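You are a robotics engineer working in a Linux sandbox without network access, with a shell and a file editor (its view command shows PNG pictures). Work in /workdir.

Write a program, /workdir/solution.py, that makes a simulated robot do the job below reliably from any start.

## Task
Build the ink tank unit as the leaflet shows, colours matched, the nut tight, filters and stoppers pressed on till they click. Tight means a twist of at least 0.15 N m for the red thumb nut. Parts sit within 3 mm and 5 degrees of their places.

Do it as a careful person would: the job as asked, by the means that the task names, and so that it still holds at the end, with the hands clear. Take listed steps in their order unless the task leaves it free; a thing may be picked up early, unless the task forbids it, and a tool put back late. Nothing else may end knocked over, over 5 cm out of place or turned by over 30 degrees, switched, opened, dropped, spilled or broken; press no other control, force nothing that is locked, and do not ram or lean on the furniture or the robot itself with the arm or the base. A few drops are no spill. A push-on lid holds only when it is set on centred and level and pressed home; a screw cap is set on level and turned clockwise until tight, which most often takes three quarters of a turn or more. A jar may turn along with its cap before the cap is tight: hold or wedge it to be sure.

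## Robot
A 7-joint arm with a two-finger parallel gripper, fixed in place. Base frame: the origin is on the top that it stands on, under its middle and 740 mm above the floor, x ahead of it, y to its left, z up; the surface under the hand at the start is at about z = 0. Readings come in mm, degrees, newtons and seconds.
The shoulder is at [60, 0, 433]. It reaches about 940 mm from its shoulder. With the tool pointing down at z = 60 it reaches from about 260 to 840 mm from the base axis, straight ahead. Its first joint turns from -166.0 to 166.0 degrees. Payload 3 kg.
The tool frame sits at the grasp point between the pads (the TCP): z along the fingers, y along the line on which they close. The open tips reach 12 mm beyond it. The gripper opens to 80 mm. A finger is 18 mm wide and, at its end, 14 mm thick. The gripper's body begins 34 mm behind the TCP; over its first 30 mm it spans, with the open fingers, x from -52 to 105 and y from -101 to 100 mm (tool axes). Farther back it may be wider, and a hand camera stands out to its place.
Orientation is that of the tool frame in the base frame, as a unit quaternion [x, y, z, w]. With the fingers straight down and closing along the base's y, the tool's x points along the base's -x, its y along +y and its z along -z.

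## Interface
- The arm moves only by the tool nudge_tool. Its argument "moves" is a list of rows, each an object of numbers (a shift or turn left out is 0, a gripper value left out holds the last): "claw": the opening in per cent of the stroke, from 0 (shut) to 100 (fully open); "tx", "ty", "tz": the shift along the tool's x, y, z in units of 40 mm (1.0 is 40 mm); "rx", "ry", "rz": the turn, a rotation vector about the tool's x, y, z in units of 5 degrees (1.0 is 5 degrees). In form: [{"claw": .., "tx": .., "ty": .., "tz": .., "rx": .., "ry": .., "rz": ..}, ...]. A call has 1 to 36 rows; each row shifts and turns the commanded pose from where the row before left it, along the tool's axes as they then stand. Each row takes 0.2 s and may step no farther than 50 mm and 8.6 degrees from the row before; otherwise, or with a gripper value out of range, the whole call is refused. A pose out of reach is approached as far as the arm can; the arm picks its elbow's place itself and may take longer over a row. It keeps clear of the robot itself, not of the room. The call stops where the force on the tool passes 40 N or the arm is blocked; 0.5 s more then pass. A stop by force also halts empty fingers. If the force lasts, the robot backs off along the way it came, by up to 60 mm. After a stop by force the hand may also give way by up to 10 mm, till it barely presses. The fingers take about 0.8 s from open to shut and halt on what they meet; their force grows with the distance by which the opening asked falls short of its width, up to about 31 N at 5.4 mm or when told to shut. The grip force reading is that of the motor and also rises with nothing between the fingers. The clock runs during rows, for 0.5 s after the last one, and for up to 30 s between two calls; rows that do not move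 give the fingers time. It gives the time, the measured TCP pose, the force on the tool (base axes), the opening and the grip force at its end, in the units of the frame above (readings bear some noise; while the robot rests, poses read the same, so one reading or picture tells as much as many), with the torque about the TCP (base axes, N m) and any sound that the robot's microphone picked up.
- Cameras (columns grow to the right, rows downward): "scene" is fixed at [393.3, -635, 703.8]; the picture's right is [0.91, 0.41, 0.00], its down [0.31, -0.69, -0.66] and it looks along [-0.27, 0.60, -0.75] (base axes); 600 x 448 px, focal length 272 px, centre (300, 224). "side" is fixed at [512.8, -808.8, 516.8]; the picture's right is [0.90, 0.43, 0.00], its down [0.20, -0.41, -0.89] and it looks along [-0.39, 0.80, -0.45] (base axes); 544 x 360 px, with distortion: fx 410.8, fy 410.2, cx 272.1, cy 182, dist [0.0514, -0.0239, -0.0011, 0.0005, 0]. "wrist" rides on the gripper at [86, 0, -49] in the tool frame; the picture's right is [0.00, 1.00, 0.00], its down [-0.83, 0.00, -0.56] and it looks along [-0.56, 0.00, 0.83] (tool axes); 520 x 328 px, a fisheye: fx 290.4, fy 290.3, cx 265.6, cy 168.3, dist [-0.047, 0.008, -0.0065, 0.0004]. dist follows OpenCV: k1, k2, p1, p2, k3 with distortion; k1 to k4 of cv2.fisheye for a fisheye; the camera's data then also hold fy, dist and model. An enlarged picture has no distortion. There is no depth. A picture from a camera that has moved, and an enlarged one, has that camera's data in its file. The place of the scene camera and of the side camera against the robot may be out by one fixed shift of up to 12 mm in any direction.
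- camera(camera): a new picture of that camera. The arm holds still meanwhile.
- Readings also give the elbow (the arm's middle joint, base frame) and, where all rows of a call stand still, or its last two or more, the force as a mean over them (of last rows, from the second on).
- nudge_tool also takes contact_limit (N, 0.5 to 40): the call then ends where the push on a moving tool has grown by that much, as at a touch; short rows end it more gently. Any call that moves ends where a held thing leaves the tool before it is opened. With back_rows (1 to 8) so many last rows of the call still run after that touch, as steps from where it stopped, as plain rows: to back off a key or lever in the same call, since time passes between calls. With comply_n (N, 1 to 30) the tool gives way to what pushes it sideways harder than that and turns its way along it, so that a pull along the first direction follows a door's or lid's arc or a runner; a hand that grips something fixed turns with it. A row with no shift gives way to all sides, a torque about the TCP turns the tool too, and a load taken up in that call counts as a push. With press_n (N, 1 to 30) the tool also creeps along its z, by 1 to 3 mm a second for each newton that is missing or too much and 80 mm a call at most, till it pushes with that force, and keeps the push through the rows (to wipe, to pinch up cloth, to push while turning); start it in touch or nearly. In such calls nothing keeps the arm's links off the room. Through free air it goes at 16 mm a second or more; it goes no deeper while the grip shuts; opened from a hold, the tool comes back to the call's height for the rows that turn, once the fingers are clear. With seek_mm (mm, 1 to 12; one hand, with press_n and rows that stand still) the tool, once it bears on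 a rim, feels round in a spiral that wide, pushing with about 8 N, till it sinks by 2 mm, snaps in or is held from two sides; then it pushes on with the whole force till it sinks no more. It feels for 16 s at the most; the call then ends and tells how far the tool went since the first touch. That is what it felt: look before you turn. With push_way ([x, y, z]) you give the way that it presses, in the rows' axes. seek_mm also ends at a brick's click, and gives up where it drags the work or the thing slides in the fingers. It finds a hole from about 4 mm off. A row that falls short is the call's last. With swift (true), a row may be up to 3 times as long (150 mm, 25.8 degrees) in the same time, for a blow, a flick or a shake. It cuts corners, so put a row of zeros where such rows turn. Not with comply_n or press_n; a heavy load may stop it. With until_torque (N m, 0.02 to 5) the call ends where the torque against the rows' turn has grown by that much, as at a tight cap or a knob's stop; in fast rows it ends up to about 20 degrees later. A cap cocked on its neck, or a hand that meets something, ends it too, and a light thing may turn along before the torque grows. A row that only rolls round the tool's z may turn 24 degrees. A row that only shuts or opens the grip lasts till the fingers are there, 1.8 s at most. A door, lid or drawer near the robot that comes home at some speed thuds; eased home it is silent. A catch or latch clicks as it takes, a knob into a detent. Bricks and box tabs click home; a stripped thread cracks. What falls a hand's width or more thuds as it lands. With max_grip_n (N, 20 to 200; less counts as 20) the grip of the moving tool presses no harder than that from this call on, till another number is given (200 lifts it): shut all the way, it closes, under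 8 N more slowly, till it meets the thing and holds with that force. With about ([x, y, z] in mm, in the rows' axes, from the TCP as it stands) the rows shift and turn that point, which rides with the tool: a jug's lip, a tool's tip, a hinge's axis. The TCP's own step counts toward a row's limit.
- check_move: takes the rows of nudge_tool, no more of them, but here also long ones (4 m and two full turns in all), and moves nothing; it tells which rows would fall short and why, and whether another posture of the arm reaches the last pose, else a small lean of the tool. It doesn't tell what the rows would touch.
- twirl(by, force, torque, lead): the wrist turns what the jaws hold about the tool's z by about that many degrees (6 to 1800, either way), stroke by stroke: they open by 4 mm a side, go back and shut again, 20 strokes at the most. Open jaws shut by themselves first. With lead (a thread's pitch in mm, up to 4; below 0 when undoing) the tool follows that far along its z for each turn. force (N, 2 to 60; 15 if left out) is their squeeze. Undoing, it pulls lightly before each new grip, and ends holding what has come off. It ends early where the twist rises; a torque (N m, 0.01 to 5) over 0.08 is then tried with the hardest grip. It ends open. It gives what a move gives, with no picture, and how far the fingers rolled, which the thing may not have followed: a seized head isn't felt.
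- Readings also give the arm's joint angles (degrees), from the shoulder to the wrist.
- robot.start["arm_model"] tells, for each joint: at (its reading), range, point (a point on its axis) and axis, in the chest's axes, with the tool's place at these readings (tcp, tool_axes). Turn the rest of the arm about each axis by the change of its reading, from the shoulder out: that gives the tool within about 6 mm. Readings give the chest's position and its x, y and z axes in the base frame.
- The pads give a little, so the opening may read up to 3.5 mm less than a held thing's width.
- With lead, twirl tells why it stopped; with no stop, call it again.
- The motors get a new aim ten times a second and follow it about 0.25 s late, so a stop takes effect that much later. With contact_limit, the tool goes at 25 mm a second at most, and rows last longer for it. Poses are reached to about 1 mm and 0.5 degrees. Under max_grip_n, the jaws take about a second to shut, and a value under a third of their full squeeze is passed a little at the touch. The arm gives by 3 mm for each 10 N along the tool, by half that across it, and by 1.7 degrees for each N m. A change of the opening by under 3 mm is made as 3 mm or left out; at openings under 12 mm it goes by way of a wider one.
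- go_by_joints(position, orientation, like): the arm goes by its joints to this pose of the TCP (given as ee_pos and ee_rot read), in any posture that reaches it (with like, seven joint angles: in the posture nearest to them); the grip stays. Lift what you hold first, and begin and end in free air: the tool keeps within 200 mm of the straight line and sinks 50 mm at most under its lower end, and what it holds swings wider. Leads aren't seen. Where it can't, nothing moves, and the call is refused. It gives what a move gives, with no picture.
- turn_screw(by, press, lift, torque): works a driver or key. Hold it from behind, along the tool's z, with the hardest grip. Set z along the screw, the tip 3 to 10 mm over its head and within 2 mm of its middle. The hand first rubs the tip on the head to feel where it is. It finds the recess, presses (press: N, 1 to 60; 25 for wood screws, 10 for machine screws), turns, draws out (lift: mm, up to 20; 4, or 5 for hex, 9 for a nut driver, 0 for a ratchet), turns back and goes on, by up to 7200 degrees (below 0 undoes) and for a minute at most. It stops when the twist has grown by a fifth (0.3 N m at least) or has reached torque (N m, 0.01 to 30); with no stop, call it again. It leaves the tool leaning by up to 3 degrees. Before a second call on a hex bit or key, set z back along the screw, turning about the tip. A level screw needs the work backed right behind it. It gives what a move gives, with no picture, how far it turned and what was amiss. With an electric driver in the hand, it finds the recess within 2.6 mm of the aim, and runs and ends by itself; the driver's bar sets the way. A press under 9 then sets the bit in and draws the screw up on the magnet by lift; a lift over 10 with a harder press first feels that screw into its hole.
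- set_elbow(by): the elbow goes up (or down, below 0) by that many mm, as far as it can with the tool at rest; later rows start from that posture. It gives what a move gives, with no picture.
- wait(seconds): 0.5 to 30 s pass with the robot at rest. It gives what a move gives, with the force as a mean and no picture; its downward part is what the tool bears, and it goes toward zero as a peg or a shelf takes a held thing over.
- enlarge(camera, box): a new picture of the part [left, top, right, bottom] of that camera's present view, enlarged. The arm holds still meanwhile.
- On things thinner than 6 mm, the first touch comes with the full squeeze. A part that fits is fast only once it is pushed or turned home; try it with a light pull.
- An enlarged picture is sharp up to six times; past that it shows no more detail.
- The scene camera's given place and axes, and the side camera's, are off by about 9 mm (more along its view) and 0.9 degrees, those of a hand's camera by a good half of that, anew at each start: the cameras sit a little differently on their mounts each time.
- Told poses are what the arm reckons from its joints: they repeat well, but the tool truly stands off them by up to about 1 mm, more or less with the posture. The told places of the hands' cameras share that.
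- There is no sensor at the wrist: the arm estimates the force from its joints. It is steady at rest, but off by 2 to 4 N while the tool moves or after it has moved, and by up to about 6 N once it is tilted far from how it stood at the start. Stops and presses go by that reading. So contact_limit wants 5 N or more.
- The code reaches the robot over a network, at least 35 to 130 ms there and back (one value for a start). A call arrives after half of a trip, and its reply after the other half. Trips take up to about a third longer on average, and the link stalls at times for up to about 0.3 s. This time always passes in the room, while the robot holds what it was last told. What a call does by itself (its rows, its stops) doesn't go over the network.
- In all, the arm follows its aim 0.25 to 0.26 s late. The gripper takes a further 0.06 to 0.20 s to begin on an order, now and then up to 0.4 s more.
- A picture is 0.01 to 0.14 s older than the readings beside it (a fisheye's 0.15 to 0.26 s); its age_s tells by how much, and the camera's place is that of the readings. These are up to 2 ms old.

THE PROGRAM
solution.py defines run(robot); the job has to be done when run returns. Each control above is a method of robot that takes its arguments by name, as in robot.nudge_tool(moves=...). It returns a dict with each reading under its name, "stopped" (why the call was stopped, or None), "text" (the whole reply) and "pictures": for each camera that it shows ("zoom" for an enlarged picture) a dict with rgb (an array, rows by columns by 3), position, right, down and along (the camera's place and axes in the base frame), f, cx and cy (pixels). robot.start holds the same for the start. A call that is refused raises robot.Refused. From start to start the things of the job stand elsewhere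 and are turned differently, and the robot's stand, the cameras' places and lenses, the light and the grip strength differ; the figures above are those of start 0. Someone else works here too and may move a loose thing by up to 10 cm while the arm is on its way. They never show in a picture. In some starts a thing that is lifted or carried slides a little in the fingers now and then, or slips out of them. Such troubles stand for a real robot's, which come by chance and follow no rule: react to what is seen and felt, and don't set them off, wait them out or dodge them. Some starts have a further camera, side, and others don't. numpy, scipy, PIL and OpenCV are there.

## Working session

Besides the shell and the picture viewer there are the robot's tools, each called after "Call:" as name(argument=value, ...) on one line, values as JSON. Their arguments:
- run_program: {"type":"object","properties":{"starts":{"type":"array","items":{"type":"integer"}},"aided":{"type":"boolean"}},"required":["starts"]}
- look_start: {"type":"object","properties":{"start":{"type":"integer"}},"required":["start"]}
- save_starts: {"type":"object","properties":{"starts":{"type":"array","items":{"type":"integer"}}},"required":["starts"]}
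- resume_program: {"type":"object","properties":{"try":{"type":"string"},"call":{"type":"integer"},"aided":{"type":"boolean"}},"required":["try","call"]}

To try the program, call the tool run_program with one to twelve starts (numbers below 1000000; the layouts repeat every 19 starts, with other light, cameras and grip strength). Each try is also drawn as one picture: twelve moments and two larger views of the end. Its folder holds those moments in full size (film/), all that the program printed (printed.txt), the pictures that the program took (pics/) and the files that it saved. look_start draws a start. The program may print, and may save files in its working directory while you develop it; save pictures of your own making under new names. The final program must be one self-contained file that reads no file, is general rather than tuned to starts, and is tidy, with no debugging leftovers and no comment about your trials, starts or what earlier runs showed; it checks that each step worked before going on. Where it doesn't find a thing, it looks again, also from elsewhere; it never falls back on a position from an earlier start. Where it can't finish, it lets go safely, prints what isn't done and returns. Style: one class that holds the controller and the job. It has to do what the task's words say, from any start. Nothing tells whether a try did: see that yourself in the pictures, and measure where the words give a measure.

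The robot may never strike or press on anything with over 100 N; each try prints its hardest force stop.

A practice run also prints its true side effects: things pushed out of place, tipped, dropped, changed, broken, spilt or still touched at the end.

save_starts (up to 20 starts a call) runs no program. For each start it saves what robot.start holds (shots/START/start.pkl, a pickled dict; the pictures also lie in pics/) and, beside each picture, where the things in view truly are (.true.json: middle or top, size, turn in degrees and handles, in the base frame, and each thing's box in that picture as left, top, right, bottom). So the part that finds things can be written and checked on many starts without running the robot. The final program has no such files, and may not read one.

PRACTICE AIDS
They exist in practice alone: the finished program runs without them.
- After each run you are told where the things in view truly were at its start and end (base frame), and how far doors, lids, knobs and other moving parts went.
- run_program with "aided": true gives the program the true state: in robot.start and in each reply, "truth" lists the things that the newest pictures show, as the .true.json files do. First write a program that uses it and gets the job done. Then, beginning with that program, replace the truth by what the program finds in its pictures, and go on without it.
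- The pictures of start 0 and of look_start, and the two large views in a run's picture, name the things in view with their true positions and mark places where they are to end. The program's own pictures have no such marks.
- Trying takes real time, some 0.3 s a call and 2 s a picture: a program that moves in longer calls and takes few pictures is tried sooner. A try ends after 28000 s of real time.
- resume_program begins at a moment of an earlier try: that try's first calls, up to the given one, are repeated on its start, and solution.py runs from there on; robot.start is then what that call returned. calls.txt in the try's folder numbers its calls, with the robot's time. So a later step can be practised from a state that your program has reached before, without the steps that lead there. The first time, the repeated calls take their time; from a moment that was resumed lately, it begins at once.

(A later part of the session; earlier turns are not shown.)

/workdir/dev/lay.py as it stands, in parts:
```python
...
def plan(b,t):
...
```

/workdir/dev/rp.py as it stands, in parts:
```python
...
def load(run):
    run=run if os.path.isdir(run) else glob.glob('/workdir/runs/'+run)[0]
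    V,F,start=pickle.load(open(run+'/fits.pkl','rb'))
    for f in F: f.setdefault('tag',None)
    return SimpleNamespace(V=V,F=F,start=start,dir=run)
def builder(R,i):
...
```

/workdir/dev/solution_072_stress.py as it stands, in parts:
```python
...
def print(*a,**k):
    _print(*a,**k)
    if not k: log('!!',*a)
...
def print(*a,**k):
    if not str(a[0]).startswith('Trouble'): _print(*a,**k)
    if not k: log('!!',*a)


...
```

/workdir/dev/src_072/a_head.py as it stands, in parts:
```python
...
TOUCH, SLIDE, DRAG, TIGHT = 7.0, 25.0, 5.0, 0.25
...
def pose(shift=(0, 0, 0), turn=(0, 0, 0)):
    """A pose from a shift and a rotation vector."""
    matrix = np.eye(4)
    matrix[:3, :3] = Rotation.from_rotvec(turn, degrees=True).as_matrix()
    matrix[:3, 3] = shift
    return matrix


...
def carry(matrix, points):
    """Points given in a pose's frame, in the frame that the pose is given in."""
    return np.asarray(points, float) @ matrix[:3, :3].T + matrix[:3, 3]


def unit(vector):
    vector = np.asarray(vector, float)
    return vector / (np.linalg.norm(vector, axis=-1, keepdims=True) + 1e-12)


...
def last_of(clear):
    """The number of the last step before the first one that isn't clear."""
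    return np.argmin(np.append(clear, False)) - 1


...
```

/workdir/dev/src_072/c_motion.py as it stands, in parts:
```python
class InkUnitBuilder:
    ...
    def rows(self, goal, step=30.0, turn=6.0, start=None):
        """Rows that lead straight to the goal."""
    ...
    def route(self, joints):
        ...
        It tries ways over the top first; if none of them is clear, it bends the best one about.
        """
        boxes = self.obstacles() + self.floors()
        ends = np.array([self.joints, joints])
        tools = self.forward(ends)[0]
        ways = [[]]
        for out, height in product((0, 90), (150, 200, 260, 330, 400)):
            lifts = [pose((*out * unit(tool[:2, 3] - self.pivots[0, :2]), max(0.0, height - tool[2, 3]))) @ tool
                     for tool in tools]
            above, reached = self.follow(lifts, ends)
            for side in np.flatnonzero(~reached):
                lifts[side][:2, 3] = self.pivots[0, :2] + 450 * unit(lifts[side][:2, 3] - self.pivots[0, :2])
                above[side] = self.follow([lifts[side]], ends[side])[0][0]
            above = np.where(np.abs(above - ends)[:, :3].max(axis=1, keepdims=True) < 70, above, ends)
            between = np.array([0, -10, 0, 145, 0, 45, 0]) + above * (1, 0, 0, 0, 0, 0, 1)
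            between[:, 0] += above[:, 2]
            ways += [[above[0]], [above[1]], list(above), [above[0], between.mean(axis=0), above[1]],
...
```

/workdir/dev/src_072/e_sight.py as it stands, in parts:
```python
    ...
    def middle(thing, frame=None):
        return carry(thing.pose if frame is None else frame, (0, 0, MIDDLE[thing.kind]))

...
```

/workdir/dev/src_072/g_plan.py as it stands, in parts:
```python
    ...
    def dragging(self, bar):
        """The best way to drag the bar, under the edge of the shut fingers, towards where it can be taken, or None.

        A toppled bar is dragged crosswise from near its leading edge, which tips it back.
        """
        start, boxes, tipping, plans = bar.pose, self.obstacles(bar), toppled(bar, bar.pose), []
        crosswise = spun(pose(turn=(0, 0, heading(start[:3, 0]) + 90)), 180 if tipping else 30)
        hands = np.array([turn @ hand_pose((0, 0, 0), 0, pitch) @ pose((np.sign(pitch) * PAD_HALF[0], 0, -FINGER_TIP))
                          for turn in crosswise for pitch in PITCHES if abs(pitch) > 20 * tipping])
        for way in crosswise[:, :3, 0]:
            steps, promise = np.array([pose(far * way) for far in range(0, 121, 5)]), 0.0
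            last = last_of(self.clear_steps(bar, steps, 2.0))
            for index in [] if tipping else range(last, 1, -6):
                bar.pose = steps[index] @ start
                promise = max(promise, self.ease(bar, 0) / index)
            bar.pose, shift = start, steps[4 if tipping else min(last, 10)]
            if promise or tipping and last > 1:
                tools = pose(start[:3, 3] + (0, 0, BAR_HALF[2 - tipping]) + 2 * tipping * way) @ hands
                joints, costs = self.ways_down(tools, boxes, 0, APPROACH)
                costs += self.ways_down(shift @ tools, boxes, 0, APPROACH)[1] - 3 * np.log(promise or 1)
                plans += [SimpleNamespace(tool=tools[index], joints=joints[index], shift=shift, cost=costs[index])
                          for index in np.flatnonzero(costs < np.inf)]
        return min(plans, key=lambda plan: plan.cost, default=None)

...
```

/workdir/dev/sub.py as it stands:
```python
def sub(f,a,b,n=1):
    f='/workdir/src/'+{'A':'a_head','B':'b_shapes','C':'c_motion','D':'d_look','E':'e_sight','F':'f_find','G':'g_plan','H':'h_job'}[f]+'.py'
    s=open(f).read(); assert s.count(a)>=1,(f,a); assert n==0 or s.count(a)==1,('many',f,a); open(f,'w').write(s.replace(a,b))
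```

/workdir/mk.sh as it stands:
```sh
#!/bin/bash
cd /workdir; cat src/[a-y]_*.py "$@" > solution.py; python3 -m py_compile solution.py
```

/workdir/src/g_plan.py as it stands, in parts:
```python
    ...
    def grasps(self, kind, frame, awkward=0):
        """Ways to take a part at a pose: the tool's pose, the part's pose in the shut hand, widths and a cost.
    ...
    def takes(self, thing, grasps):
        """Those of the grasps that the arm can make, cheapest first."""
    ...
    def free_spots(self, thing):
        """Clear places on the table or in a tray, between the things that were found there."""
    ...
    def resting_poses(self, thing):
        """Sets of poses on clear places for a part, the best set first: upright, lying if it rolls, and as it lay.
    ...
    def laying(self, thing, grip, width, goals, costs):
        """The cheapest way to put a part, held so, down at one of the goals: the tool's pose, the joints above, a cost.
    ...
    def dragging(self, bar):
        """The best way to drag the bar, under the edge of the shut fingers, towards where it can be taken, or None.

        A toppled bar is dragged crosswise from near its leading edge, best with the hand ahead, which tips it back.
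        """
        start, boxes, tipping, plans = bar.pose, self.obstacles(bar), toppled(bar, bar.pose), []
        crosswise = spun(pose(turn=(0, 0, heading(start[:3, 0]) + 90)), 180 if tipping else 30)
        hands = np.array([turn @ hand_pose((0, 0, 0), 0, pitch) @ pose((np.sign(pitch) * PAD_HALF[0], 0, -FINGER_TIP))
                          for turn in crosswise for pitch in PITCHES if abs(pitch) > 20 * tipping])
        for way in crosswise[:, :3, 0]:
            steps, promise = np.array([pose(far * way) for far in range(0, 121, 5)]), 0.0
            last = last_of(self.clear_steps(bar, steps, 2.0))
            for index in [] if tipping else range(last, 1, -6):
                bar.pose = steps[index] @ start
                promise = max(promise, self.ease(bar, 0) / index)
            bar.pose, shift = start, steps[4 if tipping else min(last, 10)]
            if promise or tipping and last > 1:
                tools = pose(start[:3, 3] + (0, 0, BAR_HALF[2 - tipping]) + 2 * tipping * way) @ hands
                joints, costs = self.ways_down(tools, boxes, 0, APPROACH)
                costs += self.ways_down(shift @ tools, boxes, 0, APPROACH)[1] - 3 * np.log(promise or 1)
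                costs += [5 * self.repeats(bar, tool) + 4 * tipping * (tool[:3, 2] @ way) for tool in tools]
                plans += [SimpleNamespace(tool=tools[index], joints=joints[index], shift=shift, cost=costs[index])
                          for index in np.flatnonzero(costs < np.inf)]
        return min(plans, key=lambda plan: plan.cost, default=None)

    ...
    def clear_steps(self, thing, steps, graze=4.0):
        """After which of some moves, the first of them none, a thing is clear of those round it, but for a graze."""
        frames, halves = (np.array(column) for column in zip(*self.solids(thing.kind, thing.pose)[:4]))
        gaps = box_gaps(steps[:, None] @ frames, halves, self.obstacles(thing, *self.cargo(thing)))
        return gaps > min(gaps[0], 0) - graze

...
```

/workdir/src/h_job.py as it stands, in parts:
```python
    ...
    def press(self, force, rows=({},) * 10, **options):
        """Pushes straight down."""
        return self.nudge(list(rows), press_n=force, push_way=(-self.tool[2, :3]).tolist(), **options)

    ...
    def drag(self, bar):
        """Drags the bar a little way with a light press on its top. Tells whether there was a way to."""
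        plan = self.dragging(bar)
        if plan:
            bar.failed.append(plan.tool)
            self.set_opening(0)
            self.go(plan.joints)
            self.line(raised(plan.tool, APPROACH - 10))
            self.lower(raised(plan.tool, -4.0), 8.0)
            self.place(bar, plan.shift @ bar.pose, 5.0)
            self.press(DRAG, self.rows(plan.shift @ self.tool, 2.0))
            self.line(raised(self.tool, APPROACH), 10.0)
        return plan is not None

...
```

```bash
cd /workdir && cat > /tmp/t3.py <<'E'
import sys,time; sys.path.insert(0,'/workdir/dev')
from rp import *
for run,i in (('072_start5017',158),('074_start5017',5),('074_start5017',45)):
    R=load(run); b=builder(R,i); t=b.things['clamp bar']
    print('==',i,b.middle(t),'tray',carry(np.linalg.inv(b.trays[1].pose),b.middle(t)),'ground',b.known_ground[:,0].round(0).tolist())
    print('spots',[s[:2].round(0).tolist() for s in b.free_spots(t)])
    T=b.takes(t,b.grasps('bar',t.pose,0)); print('takes',len(T),[round(k.cost,1) for k in T[:8]])
    for n,(goals,costs) in enumerate(b.resting_poses(t)):
        print(' set',n,len(goals),(costs<25).sum(), [ (lambda L:L and (round(L.cost,1),L.tool[:3,3].round(0).tolist()))(b.laying(t,k.grip,k.width,goals,costs)) for k in T[:4]])
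    for w in (1,-1):
        way=w*unit(np.cross(t.pose[:3,0],(0,0,1))); steps=np.array([pose(far*way) for far in range(0,121,5)]); print(way,last_of(b.clear_steps(t,steps,2.0)))
E
python3 /tmp/t3.py
```

```text
== 158 [120.1 257.6  12.8] tray [-90.4   2.6  12.8] ground [[935.0, 410.0], [935.0, 410.0], [708.0, 440.0], [288.0, 441.0], [65.0, 410.0], [65.0, 410.0], [64.0, 100.0], [714.0, -10.0], [934.0, 101.0]]
spots [[499.0, 56.0], [100.0, 339.0], [180.0, 339.0], [260.0, 258.0], [259.0, 178.0], [260.0, 338.0], [259.0, 98.0], [340.0, 337.0], [339.0, 97.0], [420.0, 337.0], [419.0, 97.0], [500.0, 336.0]]
takes 1 [np.float64(5.7)]
 set 0 216 142 [None]
 set 1 216 0 [None]
[ 1.  0. -0.] 9
[-1. -0.  0.] 8
== 5 [162.7 326.8  12.8] tray [-47.8  72.1  12.8] ground [[935.0, 410.0], [935.0, 410.0], [708.0, 440.0], [288.0, 441.0], [65.0, 410.0], [65.0, 410.0], [64.0, 100.0], [714.0, -10.0], [934.0, 101.0]]
spots [[499.0, 56.0], [180.0, 339.0], [100.0, 339.0], [260.0, 338.0], [260.0, 258.0], [340.0, 337.0], [259.0, 178.0], [259.0, 98.0], [420.0, 337.0], [339.0, 97.0], [500.0, 336.0], [419.0, 97.0]]
takes 12 [np.float64(4.7), np.float64(4.7), np.float64(5.5), np.float64(5.6), np.float64(6.3), np.float64(6.6), np.float64(11.5), np.float64(11.5)]
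 set 0 216 142 [None, None, None, None]
 set 1 216 0 [None, None, None, None]
[ 0.5 -0.9  0. ] 4
[-0.5  0.9 -0. ] 1
== 45 [164.2 325.3  12.8] tray [-48.   72.5  12.8] ground [[935.0, 410.0], [935.0, 410.0], [708.0, 440.0], [288.0, 441.0], [65.0, 410.0], [65.0, 410.0], [64.0, 100.0], [714.0, -10.0], [934.0, 101.0]]
spots [[499.0, 56.0], [180.0, 339.0], [100.0, 339.0], [260.0, 338.0], [260.0, 258.0], [340.0, 337.0], [259.0, 178.0], [259.0, 98.0], [420.0, 337.0], [339.0, 97.0], [500.0, 336.0], [419.0, 97.0]]
takes 12 [np.float64(4.6), np.float64(4.6), np.float64(5.4), np.float64(5.5), np.float64(6.1), np.float64(6.4), np.float64(11.3), np.float64(11.3)]
 set 0 216 152 [None, None, None, None]
 set 1 216 0 [(np.float64(33.3), [181.0, 339.0, 19.0]), (np.float64(33.3), [180.0, 338.0, 19.0]), (np.float64(33.1), [182.0, 338.0, 21.0]), (np.float64(33.2), [182.0, 338.0, 21.0])]
[ 0.5 -0.9  0. ] 4
[-0.5  0.9 -0. ] 1
```

```bash
cd /workdir && python3 - <<'E'
import sys; sys.path.insert(0,'dev')
from sub import sub
sub('H','''self.press(DRAG, self.rows(plan.shift @ self.tool, 2.0))''','''self.press(DRAG, [{}] * 8 + self.rows(plan.shift @ self.tool, 2.0))''')
sub('G',''' + 4 * tipping * (tool[:3, 2] @ way) for tool in tools]''',''' for tool in tools]''')
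sub('G','''from near its leading edge, best with the hand ahead, which tips it back.''','''from near its leading edge, which tips it back.''')
E
sed -n '/    def nudge/,/    def line/p' src/c_motion.py; python3 dev/mkx.py 072_start5017 160
```

```text
    def nudge(self, rows, **options):
        for first in range(0, len(rows), 36):
            reply = self.note(self.robot.nudge_tool(moves=rows[first:first + 36], **options))
            if reply["stopped"]:
                break
        return reply

    def reaches(self, goal, step):
        """Goes straight to the goal if it can. A second move makes up for what the arm had given under a push."""
        for _ in range(2):
            if self.nudge(self.rows(goal, step))["stopped"]:
                raise RuntimeError("the arm was held up")
            if np.linalg.norm(self.tool[:3, 3] - goal[:3, 3]) < 4:
                return True
        self.refused.append(self.joints)
        return False

    def line(self, goal, step=30.0):
```

Call:
resume_program(try="072_start5017", call=313, aided=true)

```text
start 5017: the program ran to its end; ended at 793 s after 119 calls; force stops 0; side effects: none; picture: runs/075_start5017/film.png
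truly, at the start (base frame, mm): ink tank holder middle [500.0, 216.0, 53.0], turned 0.0 degrees; cyan ink tank middle [310.0, 219.0, 48.0], turned 0.0 degrees; magenta ink tank middle [287.0, 294.0, 48.0], turned -70.0 degrees; yellow ink tank middle [248.0, 191.0, 48.0], turned -162.0 degrees; black ink tank middle [478.0, 319.0, 42.0], turned 170.0 degrees; clamp bar middle [190.0, 236.0, 19.0], turned 90.0 degrees; cyan stopper middle [785.0, 27.0, 8.0], turned -115.0 degrees; cyan air filter middle [814.0, 286.0, 15.0], turned 82.0 degrees; magenta stopper middle [716.0, -9.0, 8.0], turned 46.0 degrees; magenta air filter middle [799.0, 361.0, 15.0], turned 14.0 degrees; yellow stopper middle [723.0, 197.0, 14.0], turned -159.0 degrees; yellow air filter middle [691.0, 311.0, 15.0], turned -110.0 degrees; black stopper middle [702.0, 38.0, 8.0], turned -112.0 degrees; black air filter middle [833.0, 322.0, 15.0], turned 61.0 degrees; red thumb nut middle [792.0, 222.0, 14.0], turned -178.0 degrees
truly, at the end (base frame, mm): ink tank holder middle [500.0, 216.0, 53.0], turned 0.0 degrees; cyan ink tank middle [421.0, 216.0, 52.0], turned 0.0 degrees; magenta ink tank middle [468.0, 215.0, 52.0], turned 0.0 degrees; yellow ink tank middle [532.0, 216.0, 52.0], turned 0.0 degrees; black ink tank middle [578.0, 216.0, 52.0], turned 0.0 degrees; clamp bar middle [500.0, 216.0, 90.0], turned 0.0 degrees; cyan stopper middle [785.0, 27.0, 8.0], turned -115.0 degrees; cyan air filter middle [814.0, 286.0, 15.0], turned 82.0 degrees; magenta stopper middle [716.0, -9.0, 8.0], turned 46.0 degrees; magenta air filter middle [799.0, 361.0, 15.0], turned 14.0 degrees; yellow stopper middle [723.0, 197.0, 14.0], turned -159.0 degrees; yellow air filter middle [691.0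, 311.0, 15.0], turned -110.0 degrees; black stopper middle [702.0, 38.0, 8.0], turned -112.0 degrees; black air filter middle [833.0, 322.0, 15.0], turned 61.0 degrees; red thumb nut middle [792.0, 222.0, 14.0], turned -178.0 degrees; ink tank tray middle [210.0, 256.0, 7.0], turned 0.0 degrees
The ink tank unit is built.
```

```bash
cd /workdir; grep -v -E "check_grip|sight_unit|height_on|tray share|take.* None|sight" runs/075_start5017/log.txt | cut -c1-170 | head -90
```

```text
== clamp bar call 1 t 545 cpu 0
  fit1 examine clamp bar share 0.91 ev 7.6 moved [ 0.2  0.4 -0. ] [-0.  0. -0.] err [-0.3 -1.2 -0.2]
!! DRAG (np.float64(4.766084588094248), array([  9.9, -17.4,   0. ]), [0.39, -0.68, -0.62])
   #8 nudge_tool {} [237.5 385.9 193.8] F [ 0.6  0.6 -0.1] gap 0.0   
   #11 nudge_tool {'contact_limit': 7.0} [161.8 328.7  33.6] F [1.  0.5 1.2] gap 0.0  stopped in row 13: the force on the tool changed by as much as was asked 
  lower left 4.2
   #12 nudge_tool {'press_n': 5.0} [171.9 312.   25.3] F [-0.5  1.2  0. ] gap 0.0   
== clamp bar call 13 t 577 cpu 7
  fit9 examine clamp bar share 0.96 ev 8.2 moved [0.1 0.1 0. ] [-0.   0.  -0.2] err [-0.7 -1.2 -0.2]
!! DRAG (np.float64(5.370991653202344), array([  9.9, -17.4,   0. ]), [0.23, -0.41, -0.88])
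   #20 nudge_tool {} [242.6 334.2 194.2] F [ 1.3 -0.5  0.1] gap 0.0   
   #23 nudge_tool {'contact_limit': 7.0} [164.1 322.9  34.1] F [-0.2 -1.3  7.1] gap 0.0  stopped in row 13: the force on the tool changed by as much as was asked 
  lower left 4.3
   #24 nudge_tool {'press_n': 5.0} [174.1 306.6  25.6] F [-1.2  2.8  3. ] gap 0.0   
== clamp bar call 25 t 607 cpu 14
  fit17 examine clamp bar share 0.92 ev 7.9 moved [-0.2  0.1 -0. ] [-0.  0. -0.] err [-0.1 -1.2 -0.1]
!! DRAG (np.float64(5.971925522266327), array([-9.9, 17.4,  0. ]), [0.22, -0.38, -0.9])
   #32 nudge_tool {} [185.9 381.9 194. ] F [1.2 1.2 0.4] gap 0.0   
   #35 nudge_tool {'contact_limit': 7.0} [163.6 326.8  33.9] F [ 0.5 -0.8 -0.5] gap 0.0  stopped in row 14: the force on the tool changed by as much as was asked 
  lower left 4.1
   #36 nudge_tool {'press_n': 5.0} [153.2 344.3  27.1] F [0.3 0.4 1.2] gap 0.0   
== clamp bar call 37 t 635 cpu 21
  fit25 examine clamp bar share 0.92 ev 7.7 moved [ 0.1  0.2 -0. ] [-0.  0.  0.] err [-0.7 -0.9 -0.2]
!! DRAG (np.float64(9.542150798654488), array([-9.9, 17.4,  0. ]), [0.37, -0.64, -0.67])
   #44 nudge_tool {} [151.9 355.7 232.7] F [0.8 0.9 2. ] gap 0.0   
   #47 nudge_tool {'contact_limit': 7.0} [160.7 331.4  34.1] F [0.8 0.3 1.6] gap 0.0  stopped in row 14: the force on the tool changed by as much as was asked 
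  lower left 4.4
   #48 nudge_tool {'press_n': 5.0} [150.9 348.3  30.5] F [1.2 1.  0.2] gap 0.0   
== clamp bar call 49 t 662 cpu 27
  fit33 examine clamp bar share 0.95 ev 8.2 moved [ 0.3  0.  -0. ] [-0.  0.  0.] err [-0.4 -1.1 -0.2]
  take37 cost 4.8 w 10 tool z [0.0, 0.0, -1.0] at [164.1 326.   19.1] part in hand [-0.   1.   6.3] 0.9s
!! DRAG (np.float64(9.923409393866725), array([-9.9, 17.4,  0. ]), [0.23, -0.41, -0.88])
   #56 nudge_tool {} [223.  369.7 194.2] F [ 0.  -0.1 -0.2] gap 0.0   
   #59 nudge_tool {'contact_limit': 7.0} [162.9 327.1  34.1] F [ 1.4 -1.2 -0.1] gap 0.0  stopped in row 13: the force on the tool changed by as much as was asked 
  lower left 4.3
   #60 nudge_tool {'press_n': 5.0} [153.6 344.2  28.5] F [ 1.8 -2.7 -0.5] gap 0.0   
== clamp bar call 61 t 688 cpu 30
  fit39 examine clamp bar share 0.95 ev 8.3 moved [ 0.2  0.  -0. ] [-0.  0.  0.] err [-0.4 -1.1 -0.2]
  take43 cost 4.9 w 10 tool z [0.0, 0.0, -1.0] at [164.1 326.   19.1] part in hand [0.  1.  6.3] 0.9s
!! DRAG (np.float64(10.974019039937314), array([-9.9, 17.4,  0. ]), [0.22, -0.38, -0.9])
   #68 nudge_tool {} [223.2 369.1 193.8] F [ 1.2  1.6 -2. ] gap 0.0   
   #71 nudge_tool {'contact_limit': 7.0} [164.2 326.8  33.9] F [1.5 2.  1.5] gap 0.0  stopped in row 14: the force on the tool changed by as much as was asked 
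  lower left 4.2
   #72 nudge_tool {'press_n': 5.0} [154.  343.5  32.6] F [ 1.8 -0.1  1. ] gap 0.0   
== clamp bar call 73 t 712 cpu 33
  fit45 examine clamp bar share 0.69 ev 4.4 moved [ 0.2  0.1 -0. ] [0. 0. 0.] err [ 0.3 -1.6 -0.2]
!! DRAG (np.float64(14.633222898731557), array([ 10. , -17.3,   0. ]), [0.37, -0.64, -0.67])
   #80 nudge_tool {} [152.6 355.8 233.2] F [ 1.   2.2 -0.6] gap 0.0   
   #83 nudge_tool {'contact_limit': 7.0} [159.  335.3  32.4] F [1.2 0.  2.7] gap 0.0  stopped in row 14: the force on the tool changed by as much as was asked 
  lower left 2.7
   #84 nudge_tool {'press_n': 5.0} [168.9 317.5  25.4] F [2.5 1.5 0.2] gap 0.0   
== clamp bar call 85 t 740 cpu 40
  fit53 examine clamp bar share 0.90 ev 7.8 moved [ 0.1  0.1 -0. ] [0. 0. 0.] err [-1.1  0.8 -1.7]
  take56 cost 4.1 w 13 tool z [0.0, 0.0, -1.0] at [158.9 335.8  19.1] part in hand [0.  0.  7.8] 0.1s
  fit57 close_on clamp bar share 0.92 ev 6.2 moved [-0.7  0.5 -0. ] [-0.  0.  0.] err [-1.8  1.3 -1.7]
   #97 nudge_tool {'contact_limit': 7.0} [157.6 334.9  19.1] F [0.1 1.2 0.3] gap 20.9   
  lower left 0.0
   #98 nudge_tool {} [157.7 334.9  19.1] F [0.  1.4 1.4] gap 12.7   
   #110 nudge_tool {'contact_limit': 7.0} [498.  215.8 115.8] F [ 0.2  1.5 -0.5] gap 12.7   
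  lower left 0.0
   #111 nudge_tool {'contact_limit': 7.0} [497.7 215.9  97.9] F [0.8 0.3 1.9] gap 12.7   
  lower left 0.0
  set_on done
  height 0.19771468866119335
  RECOVER
!! The ink tank unit is built.
```

```bash
cd /workdir && ./mk.sh && awk 'length>120' solution.py | wc -l && python3 -m pyflakes solution.py 2>&1 | head; grep -n -i -E "open\(|pickle|truth|imwrite|\.save|start[0-9]|trial|debug" solution.py; wc -l solution.py; cp solution.py dev/solution_076.py; rm -rf dev/src_076; cp -r src dev/src_076; diff dev/solution_070.py solution.py
```

```text
0
python3.13: No module named pyflakes
2079 solution.py
870a871,875
>     def loose_parts(self, thing, near=np.zeros(3), radius=np.inf):
>         """The parts, other than this thing, that were last seen lying loose within a radius of a place."""
>         return [part for part in self.things.values() if part is not thing and part.kind in ENTRY and not part.begun
>                 and part.pose is not None and np.linalg.norm(self.middle(part) - near) < radius]
> 
1045c1050,1053
<         """Which poses of a thing are on its seat, or keep out of the stand and of the things whose places are sure."""
---
>         """Which poses of a thing are on its seat, or keep out of the stand and of the things whose places are sure.
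> 
>         A large part may have knocked a small one away and lie in its place.
>         """
1048a1057
>         unsure += [other for other in self.loose_parts(thing) if other.kind in TURNED and thing.kind not in TURNED]
1233,1235c1242,1250
<     def settled(self, thing, frame, views, search=3):
<         """Fits a thing anew as it rests, free only to shift and turn on the floor."""
<         return self.fit(thing, self.rested(thing, frame), views, search, spread=(5, 5, 0.02, 0.02, 0.02, 10))
---
>     def settled(self, thing, frame, views):
>         """Fits a thing anew as it rests, free only to shift and turn on the floor.
> 
>         A tank is large enough to show any error in the camera's height, so the fit allows for that.
>         """
>         frame = self.rested(thing, frame)
>         fit = self.fit(thing, frame, views, 3, spread=(5, 5, 1.5 if thing.kind == "tank" else 0.02, 0.02, 0.02, 10))
>         fit.pose = raised(fit.pose, frame[2, 3] - fit.pose[2, 3])
>         return fit
1273c1288,1291
<         """Finds a thing round about a place, else anywhere on the table or on the unit."""
---
>         """Finds a thing round about a place, else anywhere on the table or on the unit.
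> 
>         A search in vain counts as a go. The parts near by are then checked, in case it lies where one of them lay.
>         """
1285a1304,1306
>         thing.tries += 1
>         for part in self.loose_parts(thing, near, 150):
>             self.examine(part)
1303,1309c1324,1329
<     def watch_tanks(self, near):
<         """Follows up any loose tank near a place that no longer stands where it stood."""
<         loose = [thing for thing in self.things.values() if thing.kind == "tank" and not thing.seated
<                  and thing.pose is not None and 1 < np.linalg.norm(self.middle(thing) - near) < 280]
<         view = self.look(near, 2000) if loose else None
<         for thing in loose:
<             fit = self.fit(thing, thing.pose, [view], 5, slop=1.0)
---
>     def watch_tanks(self, thing):
>         """Follows up any loose tank near a thing that no longer stands where it stood."""
>         tanks = [part for part in self.loose_parts(thing, self.middle(thing), 280) if part.kind == "tank"]
>         view = self.look(self.middle(thing), 2000) if tanks else None
>         for tank in tanks:
>             fit = self.fit(tank, tank.pose, [view], 5, slop=1.0)
1311c1331
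<                 self.locate(thing)
---
>                 self.locate(tank)
1424c1444,1445
<             barred = costs == np.inf
---
>             grazes = [self.clearance(raised(tools, lift), own, opening, most=2.0) < 0 for lift in (10, 20, 30)]
>             barred = (costs == np.inf) | np.any(grazes, axis=0)
1429,1430c1450
<                 repeats = sum(np.abs(grasp.tool[:3, :3] - tool[:3, :3]).max() < 0.2 for tool in thing.failed)
<                 grasp.joints, grasp.cost = above, grasp.cost + cost + 5 * repeats + 3 * slanting
---
>                 grasp.joints, grasp.cost = above, grasp.cost + cost + 5 * self.repeats(thing, grasp.tool) + 3 * slanting
1434a1455,1459
>     def repeats(thing, tool):
>         """How often the hand has come at a thing like this since it last got hold of it."""
>         return sum(np.abs(tool - other)[:3, :3].max() < 0.2 for other in thing.failed)
> 
>     @staticmethod
1592a1618
>                 costs += [5 * self.repeats(bar, tool) for tool in tools]
1795a1822
>             bar.failed.append(plan.tool)
1801c1828
<             self.press(DRAG, self.rows(plan.shift @ self.tool, 2.0))
---
>             self.press(DRAG, [{}] * 8 + self.rows(plan.shift @ self.tool, 2.0))
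1812a1840,1841
>             for part in self.loose_parts(thing, self.middle(thing), 120):
>                 self.locate(part)
1974c2003
<             self.watch_tanks(self.middle(thing))
---
>             self.watch_tanks(thing)
2001a2031,2033
>     def missing(self):
>         return [thing for thing in self.things.values() if thing.kind in ENTRY and not thing.seated]
> 
2005c2037
<             waiting = [thing for thing in self.things.values() if thing.kind == kind and not thing.seated]
---
>             waiting = [thing for thing in self.missing() if thing.kind == kind]
2026c2058,2059
<         while (thing := self.next_part()) and thing.tries < MOST_TRIES and troubles < MOST_TROUBLES:
---
>         while ((thing := self.next_part()) and troubles < MOST_TROUBLES
>                and all(part.tries < MOST_TRIES for part in self.missing())):
2041,2042c2074,2075
<         missing = [thing.name for thing in self.things.values() if thing.kind in ENTRY and not thing.seated]
<         print(f"Not done: {', '.join(missing)}." if missing else "The ink tank unit is built.")
---
>         missing = ", ".join(thing.name for thing in self.missing())
>         print(f"Not done: {missing}." if missing else "The ink tank unit is built.")
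```

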